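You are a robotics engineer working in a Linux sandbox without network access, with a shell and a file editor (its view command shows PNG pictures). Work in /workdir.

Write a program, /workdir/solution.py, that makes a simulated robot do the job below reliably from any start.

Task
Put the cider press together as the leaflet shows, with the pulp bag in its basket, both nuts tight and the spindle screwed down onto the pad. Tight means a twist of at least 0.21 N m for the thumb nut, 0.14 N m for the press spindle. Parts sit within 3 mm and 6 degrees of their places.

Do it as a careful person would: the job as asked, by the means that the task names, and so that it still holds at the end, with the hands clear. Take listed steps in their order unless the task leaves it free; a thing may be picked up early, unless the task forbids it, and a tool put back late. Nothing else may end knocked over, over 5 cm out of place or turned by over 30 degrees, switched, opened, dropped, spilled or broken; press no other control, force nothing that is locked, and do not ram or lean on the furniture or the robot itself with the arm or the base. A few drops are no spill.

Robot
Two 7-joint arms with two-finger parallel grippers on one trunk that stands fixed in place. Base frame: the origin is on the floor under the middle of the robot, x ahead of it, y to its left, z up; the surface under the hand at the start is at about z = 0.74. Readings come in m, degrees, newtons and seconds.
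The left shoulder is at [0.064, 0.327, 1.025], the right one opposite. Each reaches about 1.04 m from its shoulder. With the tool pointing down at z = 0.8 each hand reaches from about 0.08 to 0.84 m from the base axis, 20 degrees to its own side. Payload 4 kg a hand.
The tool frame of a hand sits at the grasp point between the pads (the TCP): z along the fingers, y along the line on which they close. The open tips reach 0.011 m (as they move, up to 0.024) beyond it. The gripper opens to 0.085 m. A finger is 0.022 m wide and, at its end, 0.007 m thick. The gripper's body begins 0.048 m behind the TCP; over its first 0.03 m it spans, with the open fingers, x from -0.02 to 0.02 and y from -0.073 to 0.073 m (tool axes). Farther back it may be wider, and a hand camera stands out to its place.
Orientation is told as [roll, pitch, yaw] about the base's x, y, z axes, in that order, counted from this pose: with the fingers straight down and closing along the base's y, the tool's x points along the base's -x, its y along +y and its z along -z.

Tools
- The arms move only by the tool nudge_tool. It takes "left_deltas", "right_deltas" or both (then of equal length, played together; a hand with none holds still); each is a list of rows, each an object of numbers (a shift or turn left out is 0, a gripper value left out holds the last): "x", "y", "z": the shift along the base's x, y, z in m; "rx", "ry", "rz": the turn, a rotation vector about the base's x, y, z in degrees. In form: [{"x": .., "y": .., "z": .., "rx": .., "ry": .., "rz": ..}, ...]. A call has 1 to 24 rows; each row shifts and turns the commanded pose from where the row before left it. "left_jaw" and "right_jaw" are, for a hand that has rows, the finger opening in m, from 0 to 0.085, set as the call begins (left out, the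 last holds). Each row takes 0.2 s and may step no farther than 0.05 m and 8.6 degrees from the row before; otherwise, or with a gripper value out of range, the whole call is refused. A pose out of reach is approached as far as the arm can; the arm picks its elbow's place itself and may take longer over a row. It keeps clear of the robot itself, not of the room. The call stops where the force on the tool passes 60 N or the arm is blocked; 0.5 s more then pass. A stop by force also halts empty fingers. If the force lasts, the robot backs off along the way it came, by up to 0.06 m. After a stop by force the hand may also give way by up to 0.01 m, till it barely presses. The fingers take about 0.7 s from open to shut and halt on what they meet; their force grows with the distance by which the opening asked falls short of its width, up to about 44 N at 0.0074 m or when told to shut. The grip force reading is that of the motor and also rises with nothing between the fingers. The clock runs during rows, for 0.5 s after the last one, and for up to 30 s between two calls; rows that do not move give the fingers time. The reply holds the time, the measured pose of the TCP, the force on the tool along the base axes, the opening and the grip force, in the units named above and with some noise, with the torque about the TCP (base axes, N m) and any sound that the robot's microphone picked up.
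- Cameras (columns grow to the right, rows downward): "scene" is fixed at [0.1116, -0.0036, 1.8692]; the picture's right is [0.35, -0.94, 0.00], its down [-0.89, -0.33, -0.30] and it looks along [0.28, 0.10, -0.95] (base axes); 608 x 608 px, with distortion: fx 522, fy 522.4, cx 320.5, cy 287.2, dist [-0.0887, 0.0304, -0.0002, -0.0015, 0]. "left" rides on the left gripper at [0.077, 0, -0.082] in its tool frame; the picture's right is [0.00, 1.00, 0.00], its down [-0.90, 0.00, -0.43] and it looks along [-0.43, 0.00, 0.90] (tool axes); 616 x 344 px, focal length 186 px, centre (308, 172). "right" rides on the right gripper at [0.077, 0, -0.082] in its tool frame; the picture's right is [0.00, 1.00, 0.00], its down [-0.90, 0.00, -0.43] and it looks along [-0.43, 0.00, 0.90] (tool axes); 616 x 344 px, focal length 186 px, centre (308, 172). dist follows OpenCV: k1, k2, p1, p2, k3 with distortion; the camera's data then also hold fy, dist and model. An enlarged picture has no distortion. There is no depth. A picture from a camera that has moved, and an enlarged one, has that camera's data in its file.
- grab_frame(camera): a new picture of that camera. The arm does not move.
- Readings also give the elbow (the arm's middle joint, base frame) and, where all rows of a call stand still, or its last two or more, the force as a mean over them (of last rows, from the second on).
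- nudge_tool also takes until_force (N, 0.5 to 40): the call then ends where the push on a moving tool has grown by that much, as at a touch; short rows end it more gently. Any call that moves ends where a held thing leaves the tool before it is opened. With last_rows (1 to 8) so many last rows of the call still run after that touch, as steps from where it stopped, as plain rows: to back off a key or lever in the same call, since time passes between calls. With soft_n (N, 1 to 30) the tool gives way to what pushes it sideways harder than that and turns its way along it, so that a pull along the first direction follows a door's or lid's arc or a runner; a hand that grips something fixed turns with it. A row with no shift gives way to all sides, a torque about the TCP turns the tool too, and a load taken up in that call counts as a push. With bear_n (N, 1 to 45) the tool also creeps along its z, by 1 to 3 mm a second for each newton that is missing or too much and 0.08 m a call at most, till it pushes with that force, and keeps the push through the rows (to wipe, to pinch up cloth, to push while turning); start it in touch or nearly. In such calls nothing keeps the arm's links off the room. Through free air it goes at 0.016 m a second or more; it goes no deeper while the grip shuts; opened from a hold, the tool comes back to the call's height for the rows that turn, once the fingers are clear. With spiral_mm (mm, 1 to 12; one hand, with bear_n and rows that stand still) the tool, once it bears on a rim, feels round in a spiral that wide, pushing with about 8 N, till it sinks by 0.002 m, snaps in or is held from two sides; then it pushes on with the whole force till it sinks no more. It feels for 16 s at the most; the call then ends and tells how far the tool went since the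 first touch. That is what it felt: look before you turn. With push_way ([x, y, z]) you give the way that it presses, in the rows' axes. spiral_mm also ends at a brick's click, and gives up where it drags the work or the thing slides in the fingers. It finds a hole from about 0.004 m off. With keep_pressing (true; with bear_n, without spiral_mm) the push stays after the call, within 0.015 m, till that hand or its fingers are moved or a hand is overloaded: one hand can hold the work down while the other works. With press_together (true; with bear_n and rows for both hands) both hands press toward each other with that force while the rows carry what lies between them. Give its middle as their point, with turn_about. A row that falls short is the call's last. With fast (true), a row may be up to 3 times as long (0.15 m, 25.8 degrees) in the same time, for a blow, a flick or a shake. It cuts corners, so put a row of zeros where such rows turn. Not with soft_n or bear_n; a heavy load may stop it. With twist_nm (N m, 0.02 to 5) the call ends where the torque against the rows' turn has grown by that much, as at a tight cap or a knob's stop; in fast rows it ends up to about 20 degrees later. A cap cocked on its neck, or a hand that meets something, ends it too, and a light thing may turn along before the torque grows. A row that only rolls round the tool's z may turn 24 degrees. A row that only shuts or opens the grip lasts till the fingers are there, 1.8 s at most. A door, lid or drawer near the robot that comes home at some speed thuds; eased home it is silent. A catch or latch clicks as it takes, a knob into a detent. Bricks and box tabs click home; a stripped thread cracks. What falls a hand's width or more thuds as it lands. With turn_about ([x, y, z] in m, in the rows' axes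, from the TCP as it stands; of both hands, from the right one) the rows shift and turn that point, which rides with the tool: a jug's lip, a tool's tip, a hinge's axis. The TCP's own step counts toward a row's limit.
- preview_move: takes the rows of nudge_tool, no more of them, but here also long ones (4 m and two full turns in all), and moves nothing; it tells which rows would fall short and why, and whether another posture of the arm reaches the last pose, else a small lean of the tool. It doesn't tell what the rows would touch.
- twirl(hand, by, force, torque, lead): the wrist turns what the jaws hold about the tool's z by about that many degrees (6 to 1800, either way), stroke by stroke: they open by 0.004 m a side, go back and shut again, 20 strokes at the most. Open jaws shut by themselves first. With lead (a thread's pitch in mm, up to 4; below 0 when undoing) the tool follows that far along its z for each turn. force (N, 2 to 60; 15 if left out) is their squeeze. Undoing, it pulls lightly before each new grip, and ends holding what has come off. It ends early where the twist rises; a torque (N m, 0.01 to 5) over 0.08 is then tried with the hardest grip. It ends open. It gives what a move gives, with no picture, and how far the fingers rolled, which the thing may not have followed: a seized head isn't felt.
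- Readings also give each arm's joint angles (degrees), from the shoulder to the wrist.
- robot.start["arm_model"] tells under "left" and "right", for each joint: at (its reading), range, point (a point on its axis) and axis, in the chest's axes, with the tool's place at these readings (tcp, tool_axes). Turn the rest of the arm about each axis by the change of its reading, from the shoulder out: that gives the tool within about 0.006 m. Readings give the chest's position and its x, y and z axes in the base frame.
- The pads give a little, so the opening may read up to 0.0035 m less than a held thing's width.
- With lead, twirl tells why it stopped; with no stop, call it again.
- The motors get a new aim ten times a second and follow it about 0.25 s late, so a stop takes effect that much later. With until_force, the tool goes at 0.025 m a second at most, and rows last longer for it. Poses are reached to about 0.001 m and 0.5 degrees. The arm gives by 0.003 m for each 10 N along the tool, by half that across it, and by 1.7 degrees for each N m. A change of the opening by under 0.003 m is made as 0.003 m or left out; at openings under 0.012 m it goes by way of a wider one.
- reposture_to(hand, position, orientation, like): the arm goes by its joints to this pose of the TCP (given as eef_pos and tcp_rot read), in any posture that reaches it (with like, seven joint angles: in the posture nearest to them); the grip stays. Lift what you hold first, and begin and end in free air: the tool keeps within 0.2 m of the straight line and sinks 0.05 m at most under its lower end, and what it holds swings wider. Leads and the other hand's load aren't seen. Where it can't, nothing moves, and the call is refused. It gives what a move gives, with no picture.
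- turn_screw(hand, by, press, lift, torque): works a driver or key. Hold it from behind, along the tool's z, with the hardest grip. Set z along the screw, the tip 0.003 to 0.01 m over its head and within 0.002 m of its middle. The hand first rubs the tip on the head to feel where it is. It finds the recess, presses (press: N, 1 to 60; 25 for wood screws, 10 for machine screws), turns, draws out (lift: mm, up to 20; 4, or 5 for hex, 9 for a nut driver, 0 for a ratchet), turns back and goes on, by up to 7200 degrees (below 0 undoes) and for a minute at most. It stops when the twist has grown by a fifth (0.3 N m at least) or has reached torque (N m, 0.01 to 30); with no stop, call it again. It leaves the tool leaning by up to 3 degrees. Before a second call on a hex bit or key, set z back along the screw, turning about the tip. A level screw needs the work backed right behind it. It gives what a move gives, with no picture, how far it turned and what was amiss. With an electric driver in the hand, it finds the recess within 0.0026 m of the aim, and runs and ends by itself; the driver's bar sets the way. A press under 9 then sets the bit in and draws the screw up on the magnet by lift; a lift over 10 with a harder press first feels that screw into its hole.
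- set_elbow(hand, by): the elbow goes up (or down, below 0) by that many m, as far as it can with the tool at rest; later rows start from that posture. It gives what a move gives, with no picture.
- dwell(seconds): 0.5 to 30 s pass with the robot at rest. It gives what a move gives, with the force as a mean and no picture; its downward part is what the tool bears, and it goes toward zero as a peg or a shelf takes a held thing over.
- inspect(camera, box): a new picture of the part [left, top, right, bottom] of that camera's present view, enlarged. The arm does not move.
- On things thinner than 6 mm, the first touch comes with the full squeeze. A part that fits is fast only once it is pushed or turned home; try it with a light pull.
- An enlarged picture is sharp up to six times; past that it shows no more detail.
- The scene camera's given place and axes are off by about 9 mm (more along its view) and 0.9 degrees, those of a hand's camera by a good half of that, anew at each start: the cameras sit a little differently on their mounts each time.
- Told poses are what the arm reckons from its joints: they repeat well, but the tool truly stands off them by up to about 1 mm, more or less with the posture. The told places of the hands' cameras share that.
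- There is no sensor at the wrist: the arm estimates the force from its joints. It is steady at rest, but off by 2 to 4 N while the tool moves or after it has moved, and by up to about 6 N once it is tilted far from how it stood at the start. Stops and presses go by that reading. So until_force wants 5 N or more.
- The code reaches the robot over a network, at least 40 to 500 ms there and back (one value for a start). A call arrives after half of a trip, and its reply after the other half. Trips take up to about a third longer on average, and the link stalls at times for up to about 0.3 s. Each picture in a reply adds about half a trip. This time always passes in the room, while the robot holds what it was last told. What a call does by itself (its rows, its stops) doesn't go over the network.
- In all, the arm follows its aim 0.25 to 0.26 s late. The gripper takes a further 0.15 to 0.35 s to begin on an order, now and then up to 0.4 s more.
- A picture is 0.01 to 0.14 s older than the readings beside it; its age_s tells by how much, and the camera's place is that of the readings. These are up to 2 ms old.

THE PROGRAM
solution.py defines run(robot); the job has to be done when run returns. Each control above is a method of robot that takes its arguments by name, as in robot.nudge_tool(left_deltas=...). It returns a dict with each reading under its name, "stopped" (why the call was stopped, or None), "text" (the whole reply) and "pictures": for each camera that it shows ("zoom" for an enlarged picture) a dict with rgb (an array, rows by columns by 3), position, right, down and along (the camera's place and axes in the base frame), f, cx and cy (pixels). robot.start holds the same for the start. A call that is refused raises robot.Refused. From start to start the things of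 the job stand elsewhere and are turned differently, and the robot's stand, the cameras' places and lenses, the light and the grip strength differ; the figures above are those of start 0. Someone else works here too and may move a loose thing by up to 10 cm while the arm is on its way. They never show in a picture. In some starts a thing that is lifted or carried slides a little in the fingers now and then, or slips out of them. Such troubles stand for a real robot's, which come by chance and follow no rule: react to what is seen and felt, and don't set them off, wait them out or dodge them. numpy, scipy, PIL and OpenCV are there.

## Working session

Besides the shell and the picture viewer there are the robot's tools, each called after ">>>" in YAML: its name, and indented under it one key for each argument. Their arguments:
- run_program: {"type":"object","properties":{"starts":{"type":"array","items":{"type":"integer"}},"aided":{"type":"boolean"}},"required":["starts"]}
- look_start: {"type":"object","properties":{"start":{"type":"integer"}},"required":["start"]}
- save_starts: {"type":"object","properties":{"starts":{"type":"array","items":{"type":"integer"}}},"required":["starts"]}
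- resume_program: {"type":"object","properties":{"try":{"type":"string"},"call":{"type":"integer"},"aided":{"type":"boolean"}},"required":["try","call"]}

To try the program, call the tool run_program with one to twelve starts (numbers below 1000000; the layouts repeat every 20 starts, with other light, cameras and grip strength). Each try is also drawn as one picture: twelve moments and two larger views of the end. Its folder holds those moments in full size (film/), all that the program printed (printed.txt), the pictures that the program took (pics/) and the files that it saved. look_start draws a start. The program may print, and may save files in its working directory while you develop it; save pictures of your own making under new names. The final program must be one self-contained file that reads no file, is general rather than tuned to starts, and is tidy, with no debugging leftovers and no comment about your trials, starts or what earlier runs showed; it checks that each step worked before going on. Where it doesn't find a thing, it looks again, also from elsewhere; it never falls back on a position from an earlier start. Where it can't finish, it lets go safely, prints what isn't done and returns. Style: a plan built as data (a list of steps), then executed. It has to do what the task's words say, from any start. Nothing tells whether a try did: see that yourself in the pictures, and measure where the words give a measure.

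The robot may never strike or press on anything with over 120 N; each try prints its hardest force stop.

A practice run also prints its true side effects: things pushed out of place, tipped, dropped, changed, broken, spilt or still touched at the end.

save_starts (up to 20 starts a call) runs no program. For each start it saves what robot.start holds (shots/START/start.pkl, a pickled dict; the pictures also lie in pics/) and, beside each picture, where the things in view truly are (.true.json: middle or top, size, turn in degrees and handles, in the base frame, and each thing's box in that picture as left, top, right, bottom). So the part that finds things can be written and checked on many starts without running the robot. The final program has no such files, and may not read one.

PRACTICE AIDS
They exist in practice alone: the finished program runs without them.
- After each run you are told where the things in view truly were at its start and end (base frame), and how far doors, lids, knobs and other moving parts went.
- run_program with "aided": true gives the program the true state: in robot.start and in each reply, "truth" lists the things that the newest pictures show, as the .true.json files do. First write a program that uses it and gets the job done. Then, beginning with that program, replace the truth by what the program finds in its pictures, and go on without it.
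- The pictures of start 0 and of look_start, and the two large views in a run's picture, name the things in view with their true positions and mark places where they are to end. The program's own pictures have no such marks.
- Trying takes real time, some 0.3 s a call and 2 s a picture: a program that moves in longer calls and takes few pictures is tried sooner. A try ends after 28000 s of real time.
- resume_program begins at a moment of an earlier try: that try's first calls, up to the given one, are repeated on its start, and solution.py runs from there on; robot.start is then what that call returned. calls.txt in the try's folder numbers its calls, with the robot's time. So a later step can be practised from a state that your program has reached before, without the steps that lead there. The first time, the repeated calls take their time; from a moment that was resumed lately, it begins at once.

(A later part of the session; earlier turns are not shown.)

```bash
cd /workdir && cat src/d_find.py src/e_arm.py
```

```text
# ---------------------------------------------------------------- finding things

class Grid:
    """A plan of a piece of the table; rows run along x, columns along y."""

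    def __init__(self, low, high, cell):
        self.low, self.cell = np.array(low, float), cell
        self.size = tuple(np.rint((np.array(high) - self.low) / cell).astype(int) + 1)

    def points(self, z):
        x, y = np.indices(self.size) * self.cell + self.low[:, None, None]
        return np.stack([x, y, np.full(self.size, z)], -1)

    def relief(self, solids):
        """The greatest height of these posed shapes over each cell; 0 where there is none."""
        heights = np.zeros(self.size, np.float32)
        triangles = np.concatenate([apply(pose, shape.triangles) for shape, pose in solids])
        corners = np.rint((triangles[..., :2] - self.low)[..., ::-1] / self.cell * 16).astype(np.int32)
        tops = triangles[..., 2].max(1)
        for k in np.argsort(tops):
            cv2.fillConvexPoly(heights, corners[k], float(tops[k]), shift=4)
        return heights

    def read(self, plan, points):
        index = np.rint((points[..., :2] - self.low) / self.cell).astype(int).clip(0, np.array(self.size) - 1)
        return plan[index[..., 0], index[..., 1]]


def grown(plan, cells):
    return cv2.dilate(plan, cv2.getStructuringElement(cv2.MORPH_ELLIPSE, (2 * cells + 1,) * 2))


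def likeness(channels, paint):
    """How much each pixel looks like this paint."""
    grey, red, green, blue = np.moveaxis(channels, -1, 0)
    a, b = (red - (green + blue) / 2) / 1.6, 0.866 * (green - blue) / 1.6
    saturation = np.hypot(a, b)
    if paint is None:
        return np.exp(-(saturation / 0.3) ** 2) * (-grey / 1.5).clip(0, 1)
    hue, spread, least = paint
    return np.exp(-(wrap(np.degrees(np.arctan2(b, a)) - hue) / spread) ** 4) * (2 * saturation / least - 1).clip(0, 1)


def grain_of(plan, floor):
    """The direction of the edges in a plan, as two layers that are near 0 where there are none."""
    dx, dy = (cv2.Sobel(plan, cv2.CV_32F, d, 1 - d, scale=1 / 8).reshape(*plan.shape[:2], -1) for d in (1, 0))
    strength = (dx ** 2 + dy ** 2).sum(2) + floor ** 2
    return np.stack([(dx ** 2 - dy ** 2).sum(2) / strength, (2 * dx * dy).sum(2) / strength], -1)


def plan_of(views, grid, z, paint, solids):
    """Paint and edges of what the views show on a level, averaged over the views."""
    points = grid.points(z)
    total, count = np.zeros((*grid.size, 3), np.float32), np.zeros(grid.size, np.float32)
    for view in views:
        pixels, depth = view.project(points)
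        seen = view.inside(pixels, 4) & (depth > 0.02)
        seen &= cv2.remap(view.free(solids, z), pixels.astype(np.float32), None, cv2.INTER_NEAREST) > 0
        plan = cv2.remap(view.channels, pixels.astype(np.float32), None, cv2.INTER_LINEAR)
        weight = seen * (view.pose[2, 3] - z) ** 2 / ((points - view.pose[:3, 3]) ** 2).sum(2)
        total += np.dstack([likeness(plan, paint), grain_of(plan, 0.1)]) * weight[..., None]
        count += weight
    return total / count.clip(0.05)[..., None]


@functools.lru_cache(None)
def stencils(kind, rest, cell):
    """The level on which a kind is sought, and for each turn its pose and the stencil of its paint and edges."""
    mark = Shape(box((0, 5), (-210, 210), (0, 4))) if kind is LEAFLET else kind.shape
    radius = np.linalg.norm(apply(kind.rests[rest], mark.triangles)[..., :2], axis=2).max()
    half = (math.ceil(radius / cell) + 5) * cell
    fine = Grid((-half - cell / 3,) * 2, (half + cell / 3,) * 2, cell / 3)
    period = 360 if rest else kind.period
    yaws = np.linspace(0, period, math.ceil(math.radians(period) * radius / 0.012) or 1, endpoint=False)
    found, level = [], 0.0
    for yaw in yaws[np.abs(wrap(yaws)) < 40] if kind is LEAFLET else yaws:
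        pose = frame(yaw=yaw) @ kind.rests[rest]
        heights = fine.relief([(mark, pose)])
        level = float(np.median(heights[heights > 0]))
        inside, steps = (cv2.resize(np.float32(layer), None, fx=1 / 3, fy=1 / 3, interpolation=cv2.INTER_AREA)
                         for layer in (fine.relief([(kind.painted or mark, pose)]) > 0,
                                       (heights > 0) + ((heights - level) / 0.01).clip(0, 1)))
        around = grown(inside, 4) - grown(inside, 1)
        edges = grain_of(steps, 0.25)
        sharp = edges - 0.7 * cv2.GaussianBlur(edges, (0, 0), 2)
        found.append((pose, np.dstack([inside / inside.sum() - around / around.sum(), sharp / (sharp * edges).sum()])))
    return TABLE + level, found


def guesses(kind, views, grid, solids, most):
    """The poses on the table at which the views look most like this kind, best first."""
    found = []
    taken = grown(grid.relief(solids), 1) > TABLE + 0.002 if solids else np.zeros(grid.size, bool)
    if kind is LEAFLET:
        taken |= grid.points(0)[..., 0] < 0.55
    for rest in range(len(kind.rests)):
        level, turns = stencils(kind, rest, grid.cell)
        plan = plan_of(views, grid, level, kind.paint, solids) * ~taken[..., None]
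        scores = np.array([cv2.filter2D(plan[..., k], -1, stencil[..., k], borderType=cv2.BORDER_CONSTANT)
                           for _, stencil in turns for k in range(3)]).reshape(len(turns), 3, *grid.size)
        scores = np.tensordot(np.float32(kind.cues)[[0, 1, 1]], scores, (0, 1))
        best = scores.max(0) * ~taken
        for _ in range(most):
            cell = np.unravel_index(best.argmax(), grid.size)
            place = np.r_[grid.low + np.array(cell) * grid.cell, TABLE]
            found.append((float(best[cell]), frame(place) @ turns[scores[:, cell[0], cell[1]].argmax()][0]))
            cv2.circle(best, (int(cell[1]), int(cell[0])), round((0.07 if kind in (LEAFLET, APPLE) else 0.025) / grid.cell), 0, -1)
    return sorted(found, key=lambda guess: -guess[0])


def upright(pose):
    return pose[2, 2] > 0.9


def refine(kind, pose, views, blockers, span=8):
    """Correct a resting thing's pose; gives it and the share of its outline that matches."""
    spin = {0: 0, 45: 1}.get(kind.period, 0.5)
    axes = frame(apply(pose, kind.shape.corners().mean(0) * UP))
    pose = sweep(kind.shape, pose, views, (span, 40 if kind is LEAFLET else span, 0, 0, 0, span * spin), axes, blockers)
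    if upright(pose):
        return fit(kind.shape, pose, views, (3, 3, 0, 0, 0, 4 * spin), axes, blockers)
    axes = frame(axes[:3, 3], pose[:3, :3])
    return fit(kind.shape, pose, views, (2, 2, 2, 3, 3, 8), axes, blockers, widths=(4, 3, 3, 2, 2, 1.5, 1.2, 1.2))


@dataclasses.dataclass(eq=False)
class Thing:
    kind: Kind
    pose: np.ndarray
    on: "Thing" = None                  # what it stands in or on, if not the table
    held: bool = False
    arm: "Arm" = None                   # the arm that set it down last
    target: "Target" = None             # the place in the press that it has got


class Room:
    """Heights of what the hands must stay above, with three widths of margin."""
    grid = Grid((0, -0.85), (1.1, 0.85), 0.002)

    def __init__(self, solids, fence):
        self.tight = np.full(self.grid.size, TABLE + 0.19, np.float32)
        if solids:
            self.tight = self.grid.relief(solids).clip(TABLE)
        self.tight[:, round((fence - self.grid.low[1]) / self.grid.cell):] = TABLE + 0.3
        self.near = grown(self.tight, 2)
        self.wide = cv2.dilate(self.tight, np.ones((19, 19)))
        self.vast = cv2.dilate(self.tight, np.ones((61, 61)))

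    def gap(self, plan, poses, points):
        """The least height over a plan of these points, carried to these poses."""
        poses = np.array(poses)
        points = points @ poses[:, :3, :3].transpose(0, 2, 1) + poses[:, None, :3, 3]
        return float((points[..., 2] - self.grid.read(plan, points)).min())

    def above(self, pose, points):
        """The pose, raised till these points are well clear."""
        return raised(pose, max(0.0, 0.012 - self.gap(self.wide, [pose], points)))


class Scene:
    """What is known of the things on the table."""
    area = Grid((0.15, -0.7), (0.95, 0.75), 0.003)

    def __init__(self):
        self.things, self.rooms = [], {}
        self.fence = 0.64               # the hands go no farther to the left, where there is a wall

    def of(self, kind):
        return [thing for thing in self.things if thing.kind is kind]

    def solids(self, *but):
        return [(t.kind.shape, t.pose) for t in self.things if not t.held and t not in but]

    def room(self, *but):
        solids = self.solids(*but) if self.of(LEAFLET) else []
        key = b"".join(pose.round(3).tobytes() for _, pose in solids)
        if key not in self.rooms:
            self.rooms = dict(list(self.rooms.items())[-3:]) | {key: Room(solids, self.fence)}
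        return self.rooms[key]

    def move(self, thing, pose):
        """Put a thing elsewhere, with all that it carries."""
        for other in self.things:
            if other.on is thing:
                self.move(other, pose @ inverse(thing.pose) @ other.pose)
        thing.pose = pose

    def supports(self, thing):
        """What a thing stands on, from the table upward, and last the thing itself."""
        return [*self.supports(thing.on), thing] if thing else []

    def carried_by(self, thing):
        return [t for other in self.things if other.on is thing for t in (other, *self.carried_by(other))]

    def search(self, kind, views, grid=area, but=(), expected=None):
        """The likeliest pose of a thing of this kind, or None."""
        blockers = self.solids(*but)
        found = [] if expected is None else [(1.0, expected)]
        found += [g for g in guesses(kind, views, grid, blockers, 8 if kind is LEAFLET else 3) if g[0] > 0.45]
        if kind is APPLE:
            return found[0][1] if found else None
        best, merit = None, 0.12
        for score, pose in found:
            pose, share = refine(kind, pose, views, blockers)
            if score * share ** 2 > merit:
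                best, merit = pose, score * share ** 2
        return best

    def add(self, kind, views):
        """Look for one more thing of this kind."""
        pose = self.search(kind, views)
        if pose is None:
            return False
        thing = Thing(kind, pose)
        self.things.append(thing)
        self.fence = max(self.fence, pose[1, 3] + 0.12 * bool(kind.grips))
        if kind is RACK:
            self.things += [Thing(STAVE, pose @ slot, thing) for slot in RACK_SLOTS]
        return True
# ---------------------------------------------------------------- arms

class Setback(Exception):
    """A step did not go as it should; it may be tried again."""


class Dropped(Setback):
    def __init__(self, thing):
        super().__init__(f"the {thing.kind.name} slipped out of the fingers")
        self.thing = thing


class Missing(Setback):
    def __init__(self, thing):
        super().__init__(f"the {thing.kind.name} is not where it was")
        self.thing = thing


RISES = sorted(itertools.product(np.arange(0, 0.3, 0.035), repeat=2), key=lambda pair: sum(pair) + max(pair))


def tool_pose(position, yaw, pitch=0.0):
    """The tool pointing down, its fingers swung away from its camera by pitch, then turned by yaw."""
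    return frame(position, turn([0, -pitch, 0]) @ TOOL_DOWN, yaw)


def spin_of(start, goal):
    """The turn about the vertical from one pose to another."""
    change = Rotation.from_matrix(goal[:3, :3] @ start[:3, :3].T).as_quat()
    return wrap(2 * math.degrees(math.atan2(change[2], change[3])))


def between(start, goal, laps=0, step=0.04, angle=8.0):
    """Poses from start to goal on a straight line, with so many extra turns about the vertical."""
    spin = spin_of(start, goal) + 360 * laps
    swing = rotvec(turn([0, 0, -spin]) @ goal[:3, :3] @ start[:3, :3].T)
    shift = goal[:3, 3] - start[:3, 3]
    count = max(1, math.ceil(np.linalg.norm(shift) / step), math.ceil(math.hypot(spin, *swing) / angle))
    return [frame(start[:3, 3] + shift * s, turn(swing * s) @ start[:3, :3], spin * s)
            for s in np.arange(1, count + 1) / count]


class Linkage:
    """The joints of one arm."""

    def __init__(self, model, chest):
        self.zero, self.limits = np.array(model["at"]), np.array(model["range"])
        self.points = apply(chest, model["point"])
        self.axes = unit(np.array(model["axis"]) @ chest[:3, :3].T)
        self.tool = chest @ frame(model["tcp"], Rotation.from_matrix(np.array(model["tool_axes"]).T).as_matrix())

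    def forward(self, joints):
        """Tool pose, and the joints' points and axes."""
        chain, points, axes = np.eye(4), [], []
        for point, axis, spin in zip(self.points, self.axes, turn(self.axes * (joints - self.zero)[:, None])):
            points.append(apply(chain, point))
            axes.append(chain[:3, :3] @ axis)
            chain = chain @ frame(point - spin @ point, spin)
        return chain @ self.tool, np.array(points), np.array(axes)

    def solve(self, goal, joints, swivel=None, rounds=12):
        """Joints near the given ones that reach the goal, or None; swivel sets the third joint."""
        joints = np.array(joints, float)
        for _ in range(rounds):
            pose, points, axes = self.forward(joints)
            error = np.r_[goal[:3, 3] - pose[:3, 3], 0.3 * np.radians(rotvec(goal[:3, :3] @ pose[:3, :3].T))]
            jacobian = np.r_[np.cross(axes, pose[:3, 3] - points).T, 0.3 * axes.T]
            if swivel is not None:
                error = np.r_[error, 0.1 * math.radians(swivel - joints[2])]
                jacobian = np.r_[jacobian, 0.1 * np.eye(7)[2:3]]
            if np.linalg.norm(error) < 1e-3:
                return joints
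            change = jacobian.T @ np.linalg.solve(jacobian @ jacobian.T + 1e-4 * np.eye(len(error)), error)
            joints += np.degrees(change * min(1.0, 0.5 / np.abs(change).max()))
        return None

    def solve_along(self, path, joints):
        for pose in path:
            joints = None if joints is None else self.solve(pose, joints)
        return joints

    def follow(self, path, joints, room):
        """The joints after a path and their least margin to a limit on it; None if the arm cannot go there."""
        margin = 360.0
        for pose in path[(len(path) - 1) % 3::3]:
            joints = self.solve(pose, joints)
            if joints is None:
                return None
            margin = min(margin, (joints - self.limits[:, 0]).min(), (self.limits[:, 1] - joints).min())
            points = self.forward(joints)[1]
            forearm = np.linspace(points[3], points[5], 6)
            if margin < 2 or room.gap(room.vast, [np.eye(4)], forearm) < 0.06:
                return None
        return joints, float(margin)


class Arm:
    """One arm with its hand and camera."""

    def __init__(self, robot, side, scene):
        self.robot, self.side, self.scene = robot, side, scene
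        self.sign = 1 if side == "left" else -1
        start = robot.start
        chest = frame(start["chest position"], np.array(start["chest axes"]).T)
        self.linkage = Linkage(start["arm_model"][side], chest)
        self.shoulder = self.linkage.points[1]
        self.home = tool_pose([0.42, 0.45 * self.sign, 1.08], 90 * self.sign)
        self.home_joints = self.linkage.solve(self.home, [-35, 12, -25, 88, 5, 80, 100], -25, 60)
        self.mount = np.eye(4)
        self.offset = start[side + "_eef_pos"] - View(start["pictures"][side], self.mount, 0.085).tool[:3, 3]
        self.held, self.hold, self.grip, self.held_width = None, None, None, 0.0
        self.note(start)
        self.aim = self.pose

    def note(self, reply):
        """Take in the readings of a reply."""
        def reading(name):
            return np.array(reply[f"{self.side}_{name}"])
        rotation = Rotation.from_euler("xyz", reading("tcp_rot"), degrees=True).as_matrix() @ TOOL_DOWN
        self.pose = frame(reading("eef_pos") - self.offset, rotation)
        self.joints, self.opening = reading("joint angles"), float(reading("gripper_width"))
        self.force, self.torque = reading("ft_force"), reading("wrist_torque")
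        self.reply = reply
        if self.held:
            self.held.pose = self.pose @ self.hold
            if self.opening < self.held_width - 0.004:
                lost, self.held = self.held, None
                lost.held = False
                self.aim = self.pose
                raise Dropped(lost)

    def error(self, goal):
        """The shift (m) and the turn (degrees) that are missing to a pose."""
        return goal[:3, 3] - self.pose[:3, 3], rotvec(goal[:3, :3] @ self.pose[:3, :3].T)

    def play(self, path, opening=None, **options):
        """Run along these poses; False if the arm was stopped or fell short."""
        if opening is not None:
            options[self.side + "_jaw"] = float(opening)
        for first in range(0, len(path), 24):
            rows = []
            for pose in path[first:first + 24]:
                step = np.r_[pose[:3, 3] - self.aim[:3, 3], rotvec(pose[:3, :3] @ self.aim[:3, :3].T)]
                rows.append(dict(zip(("x", "y", "z", "rx", "ry", "rz"), step.tolist())))
                self.aim = pose
            self.note(self.robot.nudge_tool(**{self.side + "_deltas": rows}, **options))
            shift, spin = self.error(self.aim)
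            if self.reply["stopped"] or np.linalg.norm(shift) > 0.012 or np.linalg.norm(spin) > 4:
                self.aim = self.pose
                return False
        return True

    def glide(self, goal, opening=None, step=0.02):
        """Go straight to a pose through free air."""
        if not self.play(between(self.aim, goal, step=step), opening):
            raise Setback(f"the {self.side} arm was held up")

    def settle(self, goal):
        """Take out what is left of the error to a pose."""
        for count in range(4):
            shift, spin = self.error(goal)
            slack = 1 + count / 3
            if np.linalg.norm(shift * [1, 1, 0.4]) < 0.0004 * slack and np.linalg.norm(spin) < 0.35 * slack:
                return
            self.glide(frame(self.aim[:3, 3] + 0.8 * shift, turn(0.8 * spin) @ self.aim[:3, :3]))

    def feel(self, goal, force=8, step=0.004, **options):
        """Go straight toward a pose until something is touched; True if something was."""
        return not self.play(between(self.aim, goal, step=step), until_force=force, **options)

    def jaws(self, opening):
        self.play([self.aim], opening)

    def twirl(self, thread):
        """Turn what stands between the fingers down its thread; True if it was tight from the outset."""
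        self.note(self.robot.twirl(hand=self.side, by=720, force=15, torque=thread.torque, lead=thread.pitch))
        self.aim = self.pose
        rolled = float(re.search(r"fingers rolled: ([-\d.]+)", self.reply["text"]).group(1))
        return "torque asked for" in (self.reply["stopped"] or "") and rolled < 45

    def dots(self, opening):
        """Points on the hand and on what it holds."""
        load = [apply(self.hold, self.held.kind.dots)] if self.held else []
        return np.concatenate([*hand_dots(round(opening, 3)), *load])

    def route(self, goal, opening=None, start=None):
        """A path to a pose, up, across and down, as low as is safe, with the joints at its end; or None."""
        start, joints = start or (self.aim, self.joints)
        room = self.scene.room()
        dots = self.dots(max(self.opening, opening or 0))

        first, last = room.above(start, dots), room.above(goal, dots)
        wrist = joints[6] - self.sign * (spin_of(start, goal) - wrap(self.bearing(goal) - self.bearing(start)))
        for laps in (n for n in (0, 1, -1) if abs(wrist - 360 * self.sign * n) < 200):
            tried = 0
            for up, down in RISES:
                over = raised(first, up), raised(last, down)
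                across = between(*over, laps)
                if room.gap(room.wide, across, dots) < 0.01:
                    continue
                path = (between(start, over[0], step=0.025) * bool(over[0][2, 3] > start[2, 3]) + across
                        + between(over[1], goal, step=0.025) * bool(over[1][2, 3] > goal[2, 3]))
                end = self.linkage.follow(path, joints, room)
                if end:
                    return path, *end
                tried += 1
                if tried == 3:
                    break
        return None

    def wrist_at(self, pose):
        """About where the last joint stands at a pose."""
        spin = spin_of(self.home, pose) - wrap(self.bearing(pose) - self.bearing(self.home))
        return wrap(self.home_joints[6] - self.sign * spin)

    def reaches(self, path):
        """Whether the arm can follow these poses in its usual posture, with room to spare."""
        laps = round((self.home_joints[6] - self.wrist_at(path[0])) * self.sign / 360 - spin_of(self.home, path[0]) / 360)
        room = self.scene.room()
        found = self.linkage.solve_along(between(self.home, path[0], laps, 0.15, 30), self.home_joints)
        found = found is not None and self.linkage.follow([p for p in path for _ in range(3)], found, room)
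        return bool(found) and found[1] > 4

    def bearing(self, pose):
        """The direction from the shoulder to a pose."""
        return math.degrees(math.atan2(*(pose[:3, 3] - self.shoulder)[1::-1]))

    def travel(self, goal, opening=None):
        """Go to a pose, clear of the things on the table."""
        found = self.route(goal, opening)
        if found is None:
            raise Setback(f"the {self.side} arm finds no way")
        if not self.play(found[0], opening):
            raise Setback(f"the {self.side} arm was held up")

    def rise(self, least=0.0):
        """Lift the hand straight up, clear of what is round it."""
        self.play(between(self.aim, self.above(raised(self.aim, least)), step=0.015))
        if np.linalg.norm(self.error(self.aim)[0]) > 0.0013:
            self.aim = self.pose

    def above(self, pose, opening=None):
        return self.scene.room().above(pose, self.dots(self.opening if opening is None else opening))

    def go_home(self):
        """Go aside, and into the usual posture."""
        found = self.route(self.home)
        if found:
            self.play(found[0])
        else:
            self.play(between(self.aim, at_height(self.aim, max(self.aim[2, 3], self.home[2, 3])), step=0.025))
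        if np.abs(self.joints - self.home_joints).max() > 12:
            angles = Rotation.from_matrix(self.home[:3, :3] @ TOOL_DOWN).as_euler("xyz", degrees=True)
            self.note(self.robot.reposture_to(hand=self.side, position=(self.home[:3, 3] + self.offset).tolist(),
                                              orientation=angles.tolist(), like=self.home_joints.tolist()))
            self.aim = self.pose

    def window_on(self, points, tool=None):
        """The part of the camera's view that holds these points."""
        local = apply(inverse((self.pose if tool is None else tool) @ MOUNT @ self.mount), points)
        pixels = (local[:, :2] / local[:, 2:].clip(0.01) * FOCAL + FULL_VIEW / 2).clip(0, FULL_VIEW)
        half = FULL_VIEW / 2 * ((np.ptp(pixels, axis=0) + 20) / FULL_VIEW).max().clip(1 / 5, 1)
        middle = ((pixels.min(0) + pixels.max(0)) / 2).clip(half, FULL_VIEW - half)
        return [*(middle - half), *(middle + half)]

    def picture(self, window=(0, 0, *FULL_VIEW)):
        """A picture of a part of the camera's view."""
        reply = self.robot.inspect(camera=self.side, box=[round(edge) for edge in window])
        load = [(self.held.kind.shape, self.hold)] if self.held else []
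        return View(reply["pictures"]["zoom"], self.mount, self.opening, load)

    def look_at_hold(self):
        """A close picture of what the hand holds, with room for it to have slid."""
        corners = apply(self.held.pose, self.held.kind.shape.corners())
        return self.picture(self.window_on(np.concatenate([corners + shift for shift in (0.005, -0.005)])))

    def face(self, point, distance, yaw, pitches=(0, 12, -12, 24, -24, 36, -36)):
        """Bring the camera to look at a point; False if it cannot get there."""
        for pitch in pitches:
            pose = tool_pose([0, 0, 0], yaw, pitch)
            pose = shifted(pose, point - apply(pose @ MOUNT, turn([12, 0, 0]) @ UP * distance))
            room = self.scene.room()
            if room.gap(room.wide, [pose], self.dots(0.085)) > 0.01 and self.route(pose, 0.085):
                self.travel(pose, None if self.held else 0.085)
                return True
        return False
```

```bash
cd /workdir && cat src/f_work.py
```

```text
# ---------------------------------------------------------------- the work

@dataclasses.dataclass
class Place:
    """Where a thing is to be set down."""
    on: Thing
    seat: np.ndarray                    # its pose there, in the frame of what it goes on
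    lead: float                         # how far above that the two first meet
    lean: float                         # how far the hand may lean there
    turns: list
    slack: float = 0.012                # how far above its seat it may be let go
    rigid: bool = True                  # whether what it goes on stands firm enough to be felt for
    stroke: float = 0                   # how far the wrist must be able to turn clockwise there

    def pose(self):
        return self.on.pose @ self.seat if self.on else self.seat


@dataclasses.dataclass
class Grasp:
    arm: Arm
    grip: Grip
    tool: np.ndarray
    place: Place


class Job:
    def __init__(self, robot):
        self.scene = Scene()
        self.arms = [Arm(robot, side, self.scene) for side in ("left", "right")]
        self.views = []

    # ------------------------------------------------------------ looking

    def scan(self, arm, x=0.48, yaw=90):
        """Pictures of this arm's half of the table."""
        views = []
        for y in (0.47, 0.26, 0.04):
            pose = tool_pose([0, 0, 0], arm.sign * yaw, -12)
            pose = shifted(pose, [x, arm.sign * y, 1.14] - apply(pose @ MOUNT, [0, 0, 0]))
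            if arm.route(pose, 0.085):
                arm.travel(pose, 0.085)
                views.append(arm.picture((90, 0, 526, 244)))
        return views

    def calibrate(self, arm, views):
        """Find how the camera sits on the hand, from the finger pads and from views round the base."""
        arm.jaws(0.06)
        pads = [arm.picture((180, 165, 436, 308))]
        mount_by_pads(pads[0])
        base = self.scene.search(BASE, views)
        if base is None:
            raise Setback("the press base is not to be seen")
        middle, round_views = apply(base, [0, 0, 0.05]), []
        for yaw in (30, 130, 215, 300):
            if arm.face(middle, 0.33, arm.bearing(base) + arm.sign * yaw):
                round_views.append(arm.picture(arm.window_on(apply(base, BASE.shape.corners() * [0.9, 0.9, 0.6]))))
        arm.jaws(0.085)
        pads.append(arm.picture((160, 160, 456, 325)))
        seen = [refine(BASE, base, [view], (), 12)[0] for view in round_views]
        base = mount_by_turns(round_views, seen)
        fit(BASE.shape, base, round_views + views[-1:], (3, 3, 1, 0, 0, 1), pad_views=pads, widths=(4, 3, 3, 2, 2, 1.5, 1.2, 1.2, 1.2))

    def survey(self):
        """Calibrate the cameras and find all that is on the table."""
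        for arm in self.arms:
            arm.go_home()
        for arm in self.arms:
            views = self.scan(arm)
            self.calibrate(arm, views)
            self.views += views
            arm.go_home()
        for kind, count in INVENTORY:
            while len(self.scene.of(kind)) < count and self.scene.add(kind, self.views):
                pass
        self.outline = cv2.convexHull(np.float32([t.pose[:2, 3] for t in self.scene.things if t.kind is not APPLE]))

    def locate(self, thing, views):
        """Find a thing in these views, near where it was."""
        scene = self.scene
        root, *others = scene.supports(thing)
        grid = Grid(root.pose[:2, 3] - 0.27, root.pose[:2, 3] + 0.27, 0.003)
        pose = scene.search(root.kind, views, grid, [root, *scene.carried_by(root)], root.pose)
        if pose is None:
            raise Missing(root)
        scene.move(root, pose)
        for other in others:
            self.relocate(other, views, 3)

    def relocate(self, thing, views, span):
        """Correct the pose of a thing that cannot be far off."""
        pose, share = refine(thing.kind, thing.pose, views, self.scene.solids(thing), span)
        if share < 0.3:
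            raise Missing(thing)
        self.scene.move(thing, pose)

    def check_hold(self, arm, view):
        """See how the thing sits in the fingers."""
        kind, pose = arm.held.kind, view.tool @ arm.hold
        axes = view.tool @ frame([0, 0, reach_of_tips(arm.opening) - arm.grip.depth / 2000])
        found = fit(kind.shape, pose, [view], (1.5, 0.5, 1.5, 1, 1.5, 0.5), axes)
        slid = sweep(kind.shape, pose, [view], (8, 0, 8, 0, 8, 0), axes)
        slid = fit(kind.shape, slid, [view], (1.5, 0.5, 1.5, 1, 1.5, 0.5), axes)
        arm.hold = inverse(view.tool) @ (slid if slid[1] > 1.08 * found[1] else found)[0]

    # ------------------------------------------------------------ choosing

    def landings(self, arm, place, hold, opening):
        """Tool poses that bring a thing to its place, best first."""
        room = self.scene.room()
        tools = [place.pose() @ spin @ inverse(hold) for spin in place.turns]
        tools = [t for t in tools if t[2, 2] < 0 and lean_of(t) <= place.lean]
        wrist = -arm.sign * place.stroke / 2 if place.stroke else 20
        for tool in sorted(tools, key=lambda t: abs(arm.wrist_at(t) - wrist)):
            if (room.gap(room.near, [tool], hand_dots(opening)[1]) > 0.004
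                    and arm.reaches([raised(tool, place.lead + 0.06), tool])):
                yield tool

    def grasp_for(self, arm, thing, place, near=None):
        """The best way for this arm to take a thing and bring it to a place, or None."""
        kind, options = thing.kind, []
        turns, grips = (kind.turns(), kind.grips) if upright(thing.pose) else ([np.eye(4)], kind.lying_grips)
        for (rank, grip), spin, flip in itertools.product(enumerate(grips), turns, (0, 180)):
            point = apply(thing.pose @ spin, np.array(grip.point) / 1000)
            across = (thing.pose @ spin)[:3, :3] @ grip.across
            depth = min(grip.depth / 1000, point[2] - TABLE - 0.0015)
            for order, pitch in enumerate(grip.pitches):
                tool = tool_pose(point, math.degrees(math.atan2(-across[0], across[1])) + flip, pitch)
                along = (depth - 0.011 * abs(math.sin(math.radians(pitch)))) / math.cos(math.radians(pitch))
                tool = tool @ frame([0, 0, along - reach_of_tips(grip.width / 1000)])
                cost = 60 * ((order + 1) // 2) + 10 * rank + abs(arm.wrist_at(tool) - 20)
                if near is not None:
                    cost = np.linalg.norm(rotvec(tool[:3, :3] @ near[:3, :3].T)) + 1000 * apart(tool, near)
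                options.append((cost, len(options), grip, tool))
        room = self.scene.room(thing, *([thing.on] if thing.on else []))
        for _, _, grip, tool in sorted(options):
            ends, rest = hand_dots(grip.opening / 1000)
            if room.gap(room.tight, [tool], ends) < 0.0005 or room.gap(room.near, [tool], rest) < 0.004:
                continue
            if next(self.landings(arm, place, inverse(tool) @ thing.pose, grip.opening / 1000), None) is None:
                continue
            if arm.reaches([raised(tool, 0.06), tool]):
                return Grasp(arm, grip, tool, place)
        return None

    def choose(self, thing, place):
        """A grasp that brings a thing to its place, or else a stage nearer to it."""
        arms = sorted(self.arms, key=lambda arm: np.linalg.norm(arm.shoulder - thing.pose[:3, 3]))
        for stage in itertools.chain([place], self.fixtures(thing), self.spots(thing, place, arms[0])):
            for arm in arms[:1 + (abs(thing.pose[1, 3]) < 0.2)]:
                grasp = self.grasp_for(arm, thing, stage)
                if grasp:
                    return grasp
        raise Setback(f"there is no way to take the {thing.kind.name}")

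    def fixtures(self, thing):
        """Places in the rack where a lying thing can be stood up."""
        if thing.kind is SPINDLE and not upright(thing.pose):
            for rack in self.scene.of(RACK):
                yield Place(rack, raised(RACK_HOLE, 0.004), 0.017, 60, [frame(yaw=yaw) for yaw in range(0, 360, 15)])

    def spots(self, thing, place, arm):
        """Free places on the table from which a thing could be taken better."""
        room = self.scene.room(thing)
        free = cv2.distanceTransform(np.uint8(room.tight < TABLE + 0.002), cv2.DIST_L2, 3) * room.grid.cell
        points = room.grid.points(TABLE)[::10, ::10].reshape(-1, 3)
        points = points[[cv2.pointPolygonTest(self.outline, tuple(p[:2]), False) > 0 for p in points]]
        merit = room.grid.read(free, points).clip(0, 0.13) - 0.3 * np.abs(
            np.linalg.norm(points[:, :2] - arm.shoulder[:2], axis=1) - 0.42) - 0.05 * np.abs(points[:, 1] - thing.pose[1, 3])
        middle = apply(thing.pose, thing.kind.shape.corners().mean(0) * UP) * [1, 1, 0]
        radius = np.linalg.norm((apply(thing.pose, thing.kind.dots) - middle)[:, :2], axis=1).max()
        merit -= room.grid.read(free, points) < radius + 0.02
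        for _ in range(3):
            point = points[merit.argmax()]
            if merit.max() < -0.5:
                return
            merit -= np.linalg.norm(points - point, axis=1) < 0.1
            for yaw in (0, 30, -30, 60, -60, 90, -90, 120, -120, 150, -150, 180):
                pose = frame(point * [1, 1, 0], yaw=yaw) @ frame(-middle) @ thing.pose
                there, thing.held = Thing(thing.kind, pose), True
                better = any(self.grasp_for(arm, there, stage) for stage in (place, *self.fixtures(there)))
                thing.held = False
                if better:
                    yield Place(None, pose, 0.0, 60, [np.eye(4)])

    # ------------------------------------------------------------ handling

    def take(self, thing, place):
        """Pick a thing up; gives the grasp, which tells where it goes."""
        grasp = self.choose(thing, place)
        for _ in range(4):
            arm, opening, before = grasp.arm, grasp.grip.opening / 1000, thing.pose
            for other in self.arms:
                if other is not arm and apart(other.aim, other.home) > 0.01:
                    other.go_home()
            if upright(thing.pose):
                arm.travel(arm.above(raised(grasp.tool, grasp.grip.depth / 1000 + 0.04), opening), opening)
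                self.locate(thing, [arm.picture()])
            else:
                self.locate(thing, self.look_round(arm, thing, 0.24, 0.09))
            if apart(before, thing.pose) < 0.012:
                grasp = self.grasp_for(arm, thing, grasp.place, grasp.tool)
                if grasp:
                    break
            grasp = self.choose(thing, place)
        else:
            raise Setback(f"the {thing.kind.name} does not keep still")
        self.close_on(thing, grasp)
        return grasp

    def look_round(self, arm, thing, distance, radius):
        """Pictures of the table round a thing, from two sides."""
        middle, views = apply(thing.pose, thing.kind.shape.corners().mean(0)), []
        middle[2] = min(middle[2], TABLE + 0.05)
        for yaw in (120, 230, 180, 60, 300):
            if len(views) < 2 and arm.face(middle, distance, arm.bearing(thing.pose) + arm.sign * yaw):
                square = middle + np.array([(-1, -1, 0), (-1, 1, 0), (1, -1, 0), (1, 1, 0)]) * radius
                views.append(arm.picture(arm.window_on(square)))
        return views

    def close_on(self, thing, grasp):
        arm, grip, tool = grasp.arm, grasp.grip, grasp.tool
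        mouth = raised(tool, grip.depth / 1000 + 0.008)
        if apart(arm.aim, tool) > 0.015 or np.linalg.norm(arm.error(tool)[1]) > 6:
            arm.travel(arm.above(mouth, grip.opening / 1000), grip.opening / 1000)
        arm.glide(at_height(tool, arm.aim[2, 3]), grip.opening / 1000)
        touched = arm.feel(mouth, step=0.005) or arm.feel(tool)
        if touched and arm.pose[2, 3] - tool[2, 3] > 0.0025:
            arm.rise(0.02)
            raise Setback(f"the fingers met something on their way to the {thing.kind.name}")
        arm.settle(raised(tool, 0.001 * touched))
        arm.jaws(0.0)
        if abs(arm.opening + 0.001 - grip.width / 1000) > 0.004:
            arm.jaws(grip.opening / 1000)
            arm.rise(0.02)
            raise Setback(f"the fingers missed the {thing.kind.name}")
        hold = inverse(arm.pose) @ thing.pose
        hold[1, 3] -= apply(inverse(arm.pose) @ tool, [0, 0, 0])[1]
        arm.held, arm.hold, arm.grip, arm.held_width = thing, hold, grip, arm.opening
        thing.held, thing.on = True, None
        arm.rise(0.03)

    def line_up(self, arm, place, near=None):
        """Hold the thing over its place and look at both; gives the tool's pose for the seat."""
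        thing = arm.held

        def landing(near):
            if near is not None:
                tools = [place.pose() @ spin @ inverse(arm.hold) for spin in place.turns]
                return min(tools, key=lambda t: np.linalg.norm(rotvec(t[:3, :3] @ near[:3, :3].T)))
            for tool in self.landings(arm, place, arm.hold, arm.grip.opening / 1000):
                if arm.route(arm.above(raised(tool, place.lead + 0.015))):
                    return tool
            raise Setback(f"the {thing.kind.name} cannot be brought to its place like this")
        tool = landing(near)
        over = raised(tool, place.lead + 0.015)
        stands = [arm.above(over @ frame(offset)) for offset in thing.kind.stands]
        supports = self.scene.supports(place.on)
        points = [apply(place.pose(), thing.kind.shape.corners())]
        points += [apply(t.pose, t.kind.shape.corners() * [0.9, 0.9, 1]) for t in supports[-1:] if t.kind is not RACK]
        window, close_ups, views = arm.window_on(np.concatenate(points), stands[-1]), [], []
        for stand in stands:
            arm.travel(stand)
            close_ups.append(arm.look_at_hold())
            views.append(arm.picture(window))
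        self.check_hold(arm, close_ups[1].shared_with(close_ups[0]))
        for support in supports:
            self.relocate(support, views, 5)
        return landing(tool)

    def lower(self, arm, place, tool, search):
        """Bring the held thing down to its seat; True if it got there."""
        arm.glide(at_height(tool, arm.aim[2, 3]))
        mouth = raised(tool, place.lead + 0.005)
        if not arm.feel(mouth, step=0.005):
            arm.settle(mouth)
            arm.feel(raised(arm.aim, -place.lead - 0.011), force=10, step=0.0025)
        if search and 0 < arm.pose[2, 3] - tool[2, 3] - place.slack < place.lead + 0.003:
            arm.play([arm.aim] * 2, bear_n=10, spiral_mm=3, push_way=[0, 0, -1])
            arm.aim = arm.pose
        return arm.pose[2, 3] - tool[2, 3] < place.slack

    def catch_thread(self, arm, place):
        """Turn the held thing under a light push; True if it then holds against a pull."""
        thing = arm.held
        top = thing.kind.shape.high * UP
        axis, tops = frame(apply(thing.pose, top)), [apply(thing.pose, top)]
        for _ in range(3):
            turns = np.linspace(0, -place.stroke / 3, 13)[1:]
            arm.play([axis @ frame(yaw=yaw) @ inverse(axis) @ arm.aim for yaw in turns], bear_n=5)
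            arm.aim = at_height(arm.aim, arm.pose[2, 3])
            tops.append(apply(thing.pose, top))
        arm.glide(raised(arm.aim, 0.002))
        before = arm.pose[2, 3]
        if not arm.feel(raised(arm.aim, 0.008), force=7, step=0.001) or arm.pose[2, 3] - before > 0.003:
            return False
        thing.pose = frame(np.r_[np.mean(tops, 0)[:2], thing.pose[2, 3]], yaw=yaw_of(thing.pose))
        return True

    def let_go(self, arm, on=None):
        thing, arm.held = arm.held, None
        thing.held, thing.on, thing.arm = False, on, arm
        arm.jaws(arm.grip.opening / 1000)
        if lean_of(arm.aim) > 30:
            arm.glide(shifted(arm.aim, -0.04 * unit(arm.aim[:3, 2] * [1, 1, 0.3])), step=0.01)
        arm.rise(arm.grip.depth / 1000 + 0.035)

    def put(self, arm, place):
        """Set the held thing down at a place."""
        thing, tool = arm.held, None
        for attempt in range(3):
            tool = self.line_up(arm, place, tool)
            if self.lower(arm, place, tool, attempt > 0 and place.rigid) and (not place.stroke or self.catch_thread(arm, place)):
                self.let_go(arm, place.on)
                return
            arm.rise(0.01)
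        raise Setback(f"the {thing.kind.name} does not go into its place")

    def fetch(self, thing, place):
        """Get a thing into a hand in such a way that it can go to its place; gives that arm."""
        for arm in self.arms:
            if arm.held is thing:
                return arm
        for _ in range(4):
            grasp = self.take(thing, place)
            if grasp.place is place:
                return grasp.arm
            self.put(grasp.arm, grasp.place)
        raise Setback(f"the {thing.kind.name} cannot be taken the right way")

    def confirm(self, arm, thing, place):
        """See that a thing sits where it belongs."""
        view = arm.picture(arm.window_on(apply(thing.pose, thing.kind.shape.corners() * 1.2)))
        seat = min((place.pose() @ spin for spin in place.turns),
                   key=lambda pose: np.linalg.norm(pose[:3, :3] - thing.pose[:3, :3]))
        pose, share = refine(thing.kind, seat, [view], self.scene.solids(thing), 4)
        self.scene.move(thing, pose)
        self.last = (seat, pose, share)

    def touch_top(self, arm, thing):
        """Feel with shut fingers how high a thing stands."""
        top = apply(thing.pose, thing.kind.shape.high * UP)
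        tool = tool_pose(top + UP * reach_of_tips(0), yaw_of(arm.aim))
        arm.glide(at_height(tool, max(arm.aim[2, 3], tool[2, 3] + 0.012)))
        arm.jaws(0.0)
        if not arm.feel(raised(tool, -0.012), force=6, step=0.002):
            raise Missing(thing)
        thing.pose = raised(thing.pose, arm.pose[2, 3] - tool[2, 3])
        arm.glide(raised(arm.aim, 0.008))

    # ------------------------------------------------------------ the steps

    def place_for(self, target):
        turns = [frame(yaw=yaw) for yaw in range(0, 360, 15)] if target.thread else target.kind.turns()
        seat = raised(target.seat, target.thread.length) if target.thread else target.seat
        return Place(self.scene.of(target.on)[0], seat, target.lead, 8 if target.thread else 17, turns,
                     target.slack, target.rigid, 270 if target.thread else 0)

    def fit_part(self, target):
        """Bring a part to its place, or onto the start of its thread."""
        thing = next(t for t in self.scene.of(target.kind) if t.target is None)
        place = self.place_for(target)
        arm = self.fetch(thing, place)
        self.put(arm, place)
        if not target.thread:
            self.confirm(arm, thing, place)
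        thing.target = target

    def tighten(self, target):
        """Run a part down its thread till the twist rises, and feel that it is down."""
        thing, thread = next(t for t in self.scene.things if t.target is target), target.thread
        arm, grip, tight = thing.arm, thing.kind.grips[0], False
        seat = (thing.on.pose @ target.seat)[2, 3]
        for _ in range(8):
            self.touch_top(arm, thing)
            if tight and thing.pose[2, 3] - seat < 0.003:
                arm.rise(0.02)
                return
            top = apply(thing.pose, thing.kind.shape.high * UP)
            tool = tool_pose(top + UP * (reach_of_tips(grip.width / 1000) - thread.depth), yaw_of(arm.aim))
            arm.jaws(grip.opening / 1000)
            if arm.feel(tool):
                arm.rise(0.02)
                raise Setback(f"the fingers met something on their way to the {thing.kind.name}")
            arm.settle(tool)
            tight = arm.twirl(thread)
            thing.pose = raised(thing.pose, arm.pose[2, 3] - tool[2, 3])
            arm.glide(raised(arm.aim, thread.depth + 0.012))
        raise Setback(f"the {thing.kind.name} does not come tight")

    def clear_hands(self):
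        for arm in self.arms:
            arm.go_home()

    # ------------------------------------------------------------ setbacks

    def seek(self, thing):
        """Look for a lost thing: round where it was, then all over the table."""
        scene = self.scene
        arms = sorted((arm for arm in self.arms if not arm.held), key=lambda arm: np.linalg.norm(arm.shoulder - thing.pose[:3, 3]))
        but, pose = [thing, *scene.carried_by(thing)], None
        views = self.look_round(arms[0], thing, 0.36, 0.22)
        if views:
            pose = scene.search(thing.kind, views, Grid(thing.pose[:2, 3] - 0.3, thing.pose[:2, 3] + 0.3, 0.003), but)
        if pose is None:
            pose = scene.search(thing.kind, [view for arm in arms for view in self.scan(arm)], but=but)
        if pose is None:
            raise Setback(f"the {thing.kind.name} is not to be found")
        scene.move(thing, pose)
        thing.on = None

    def recover(self, setback):
        """Get back to a state from which a step can be tried again."""
        for arm in self.arms:
            arm.rise()
        if isinstance(setback, (Dropped, Missing)):
            self.seek(self.scene.supports(setback.thing)[0])

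    def perform(self, step):
        """Do a step, trying again after setbacks."""
        setback = None
        for _ in range(4):
            try:
                if setback:
                    self.recover(setback)
                return step.action(self, *step.details)
            except Setback as new:
                setback = new
                print(f"{step.text}: {setback}")
        raise setback
```

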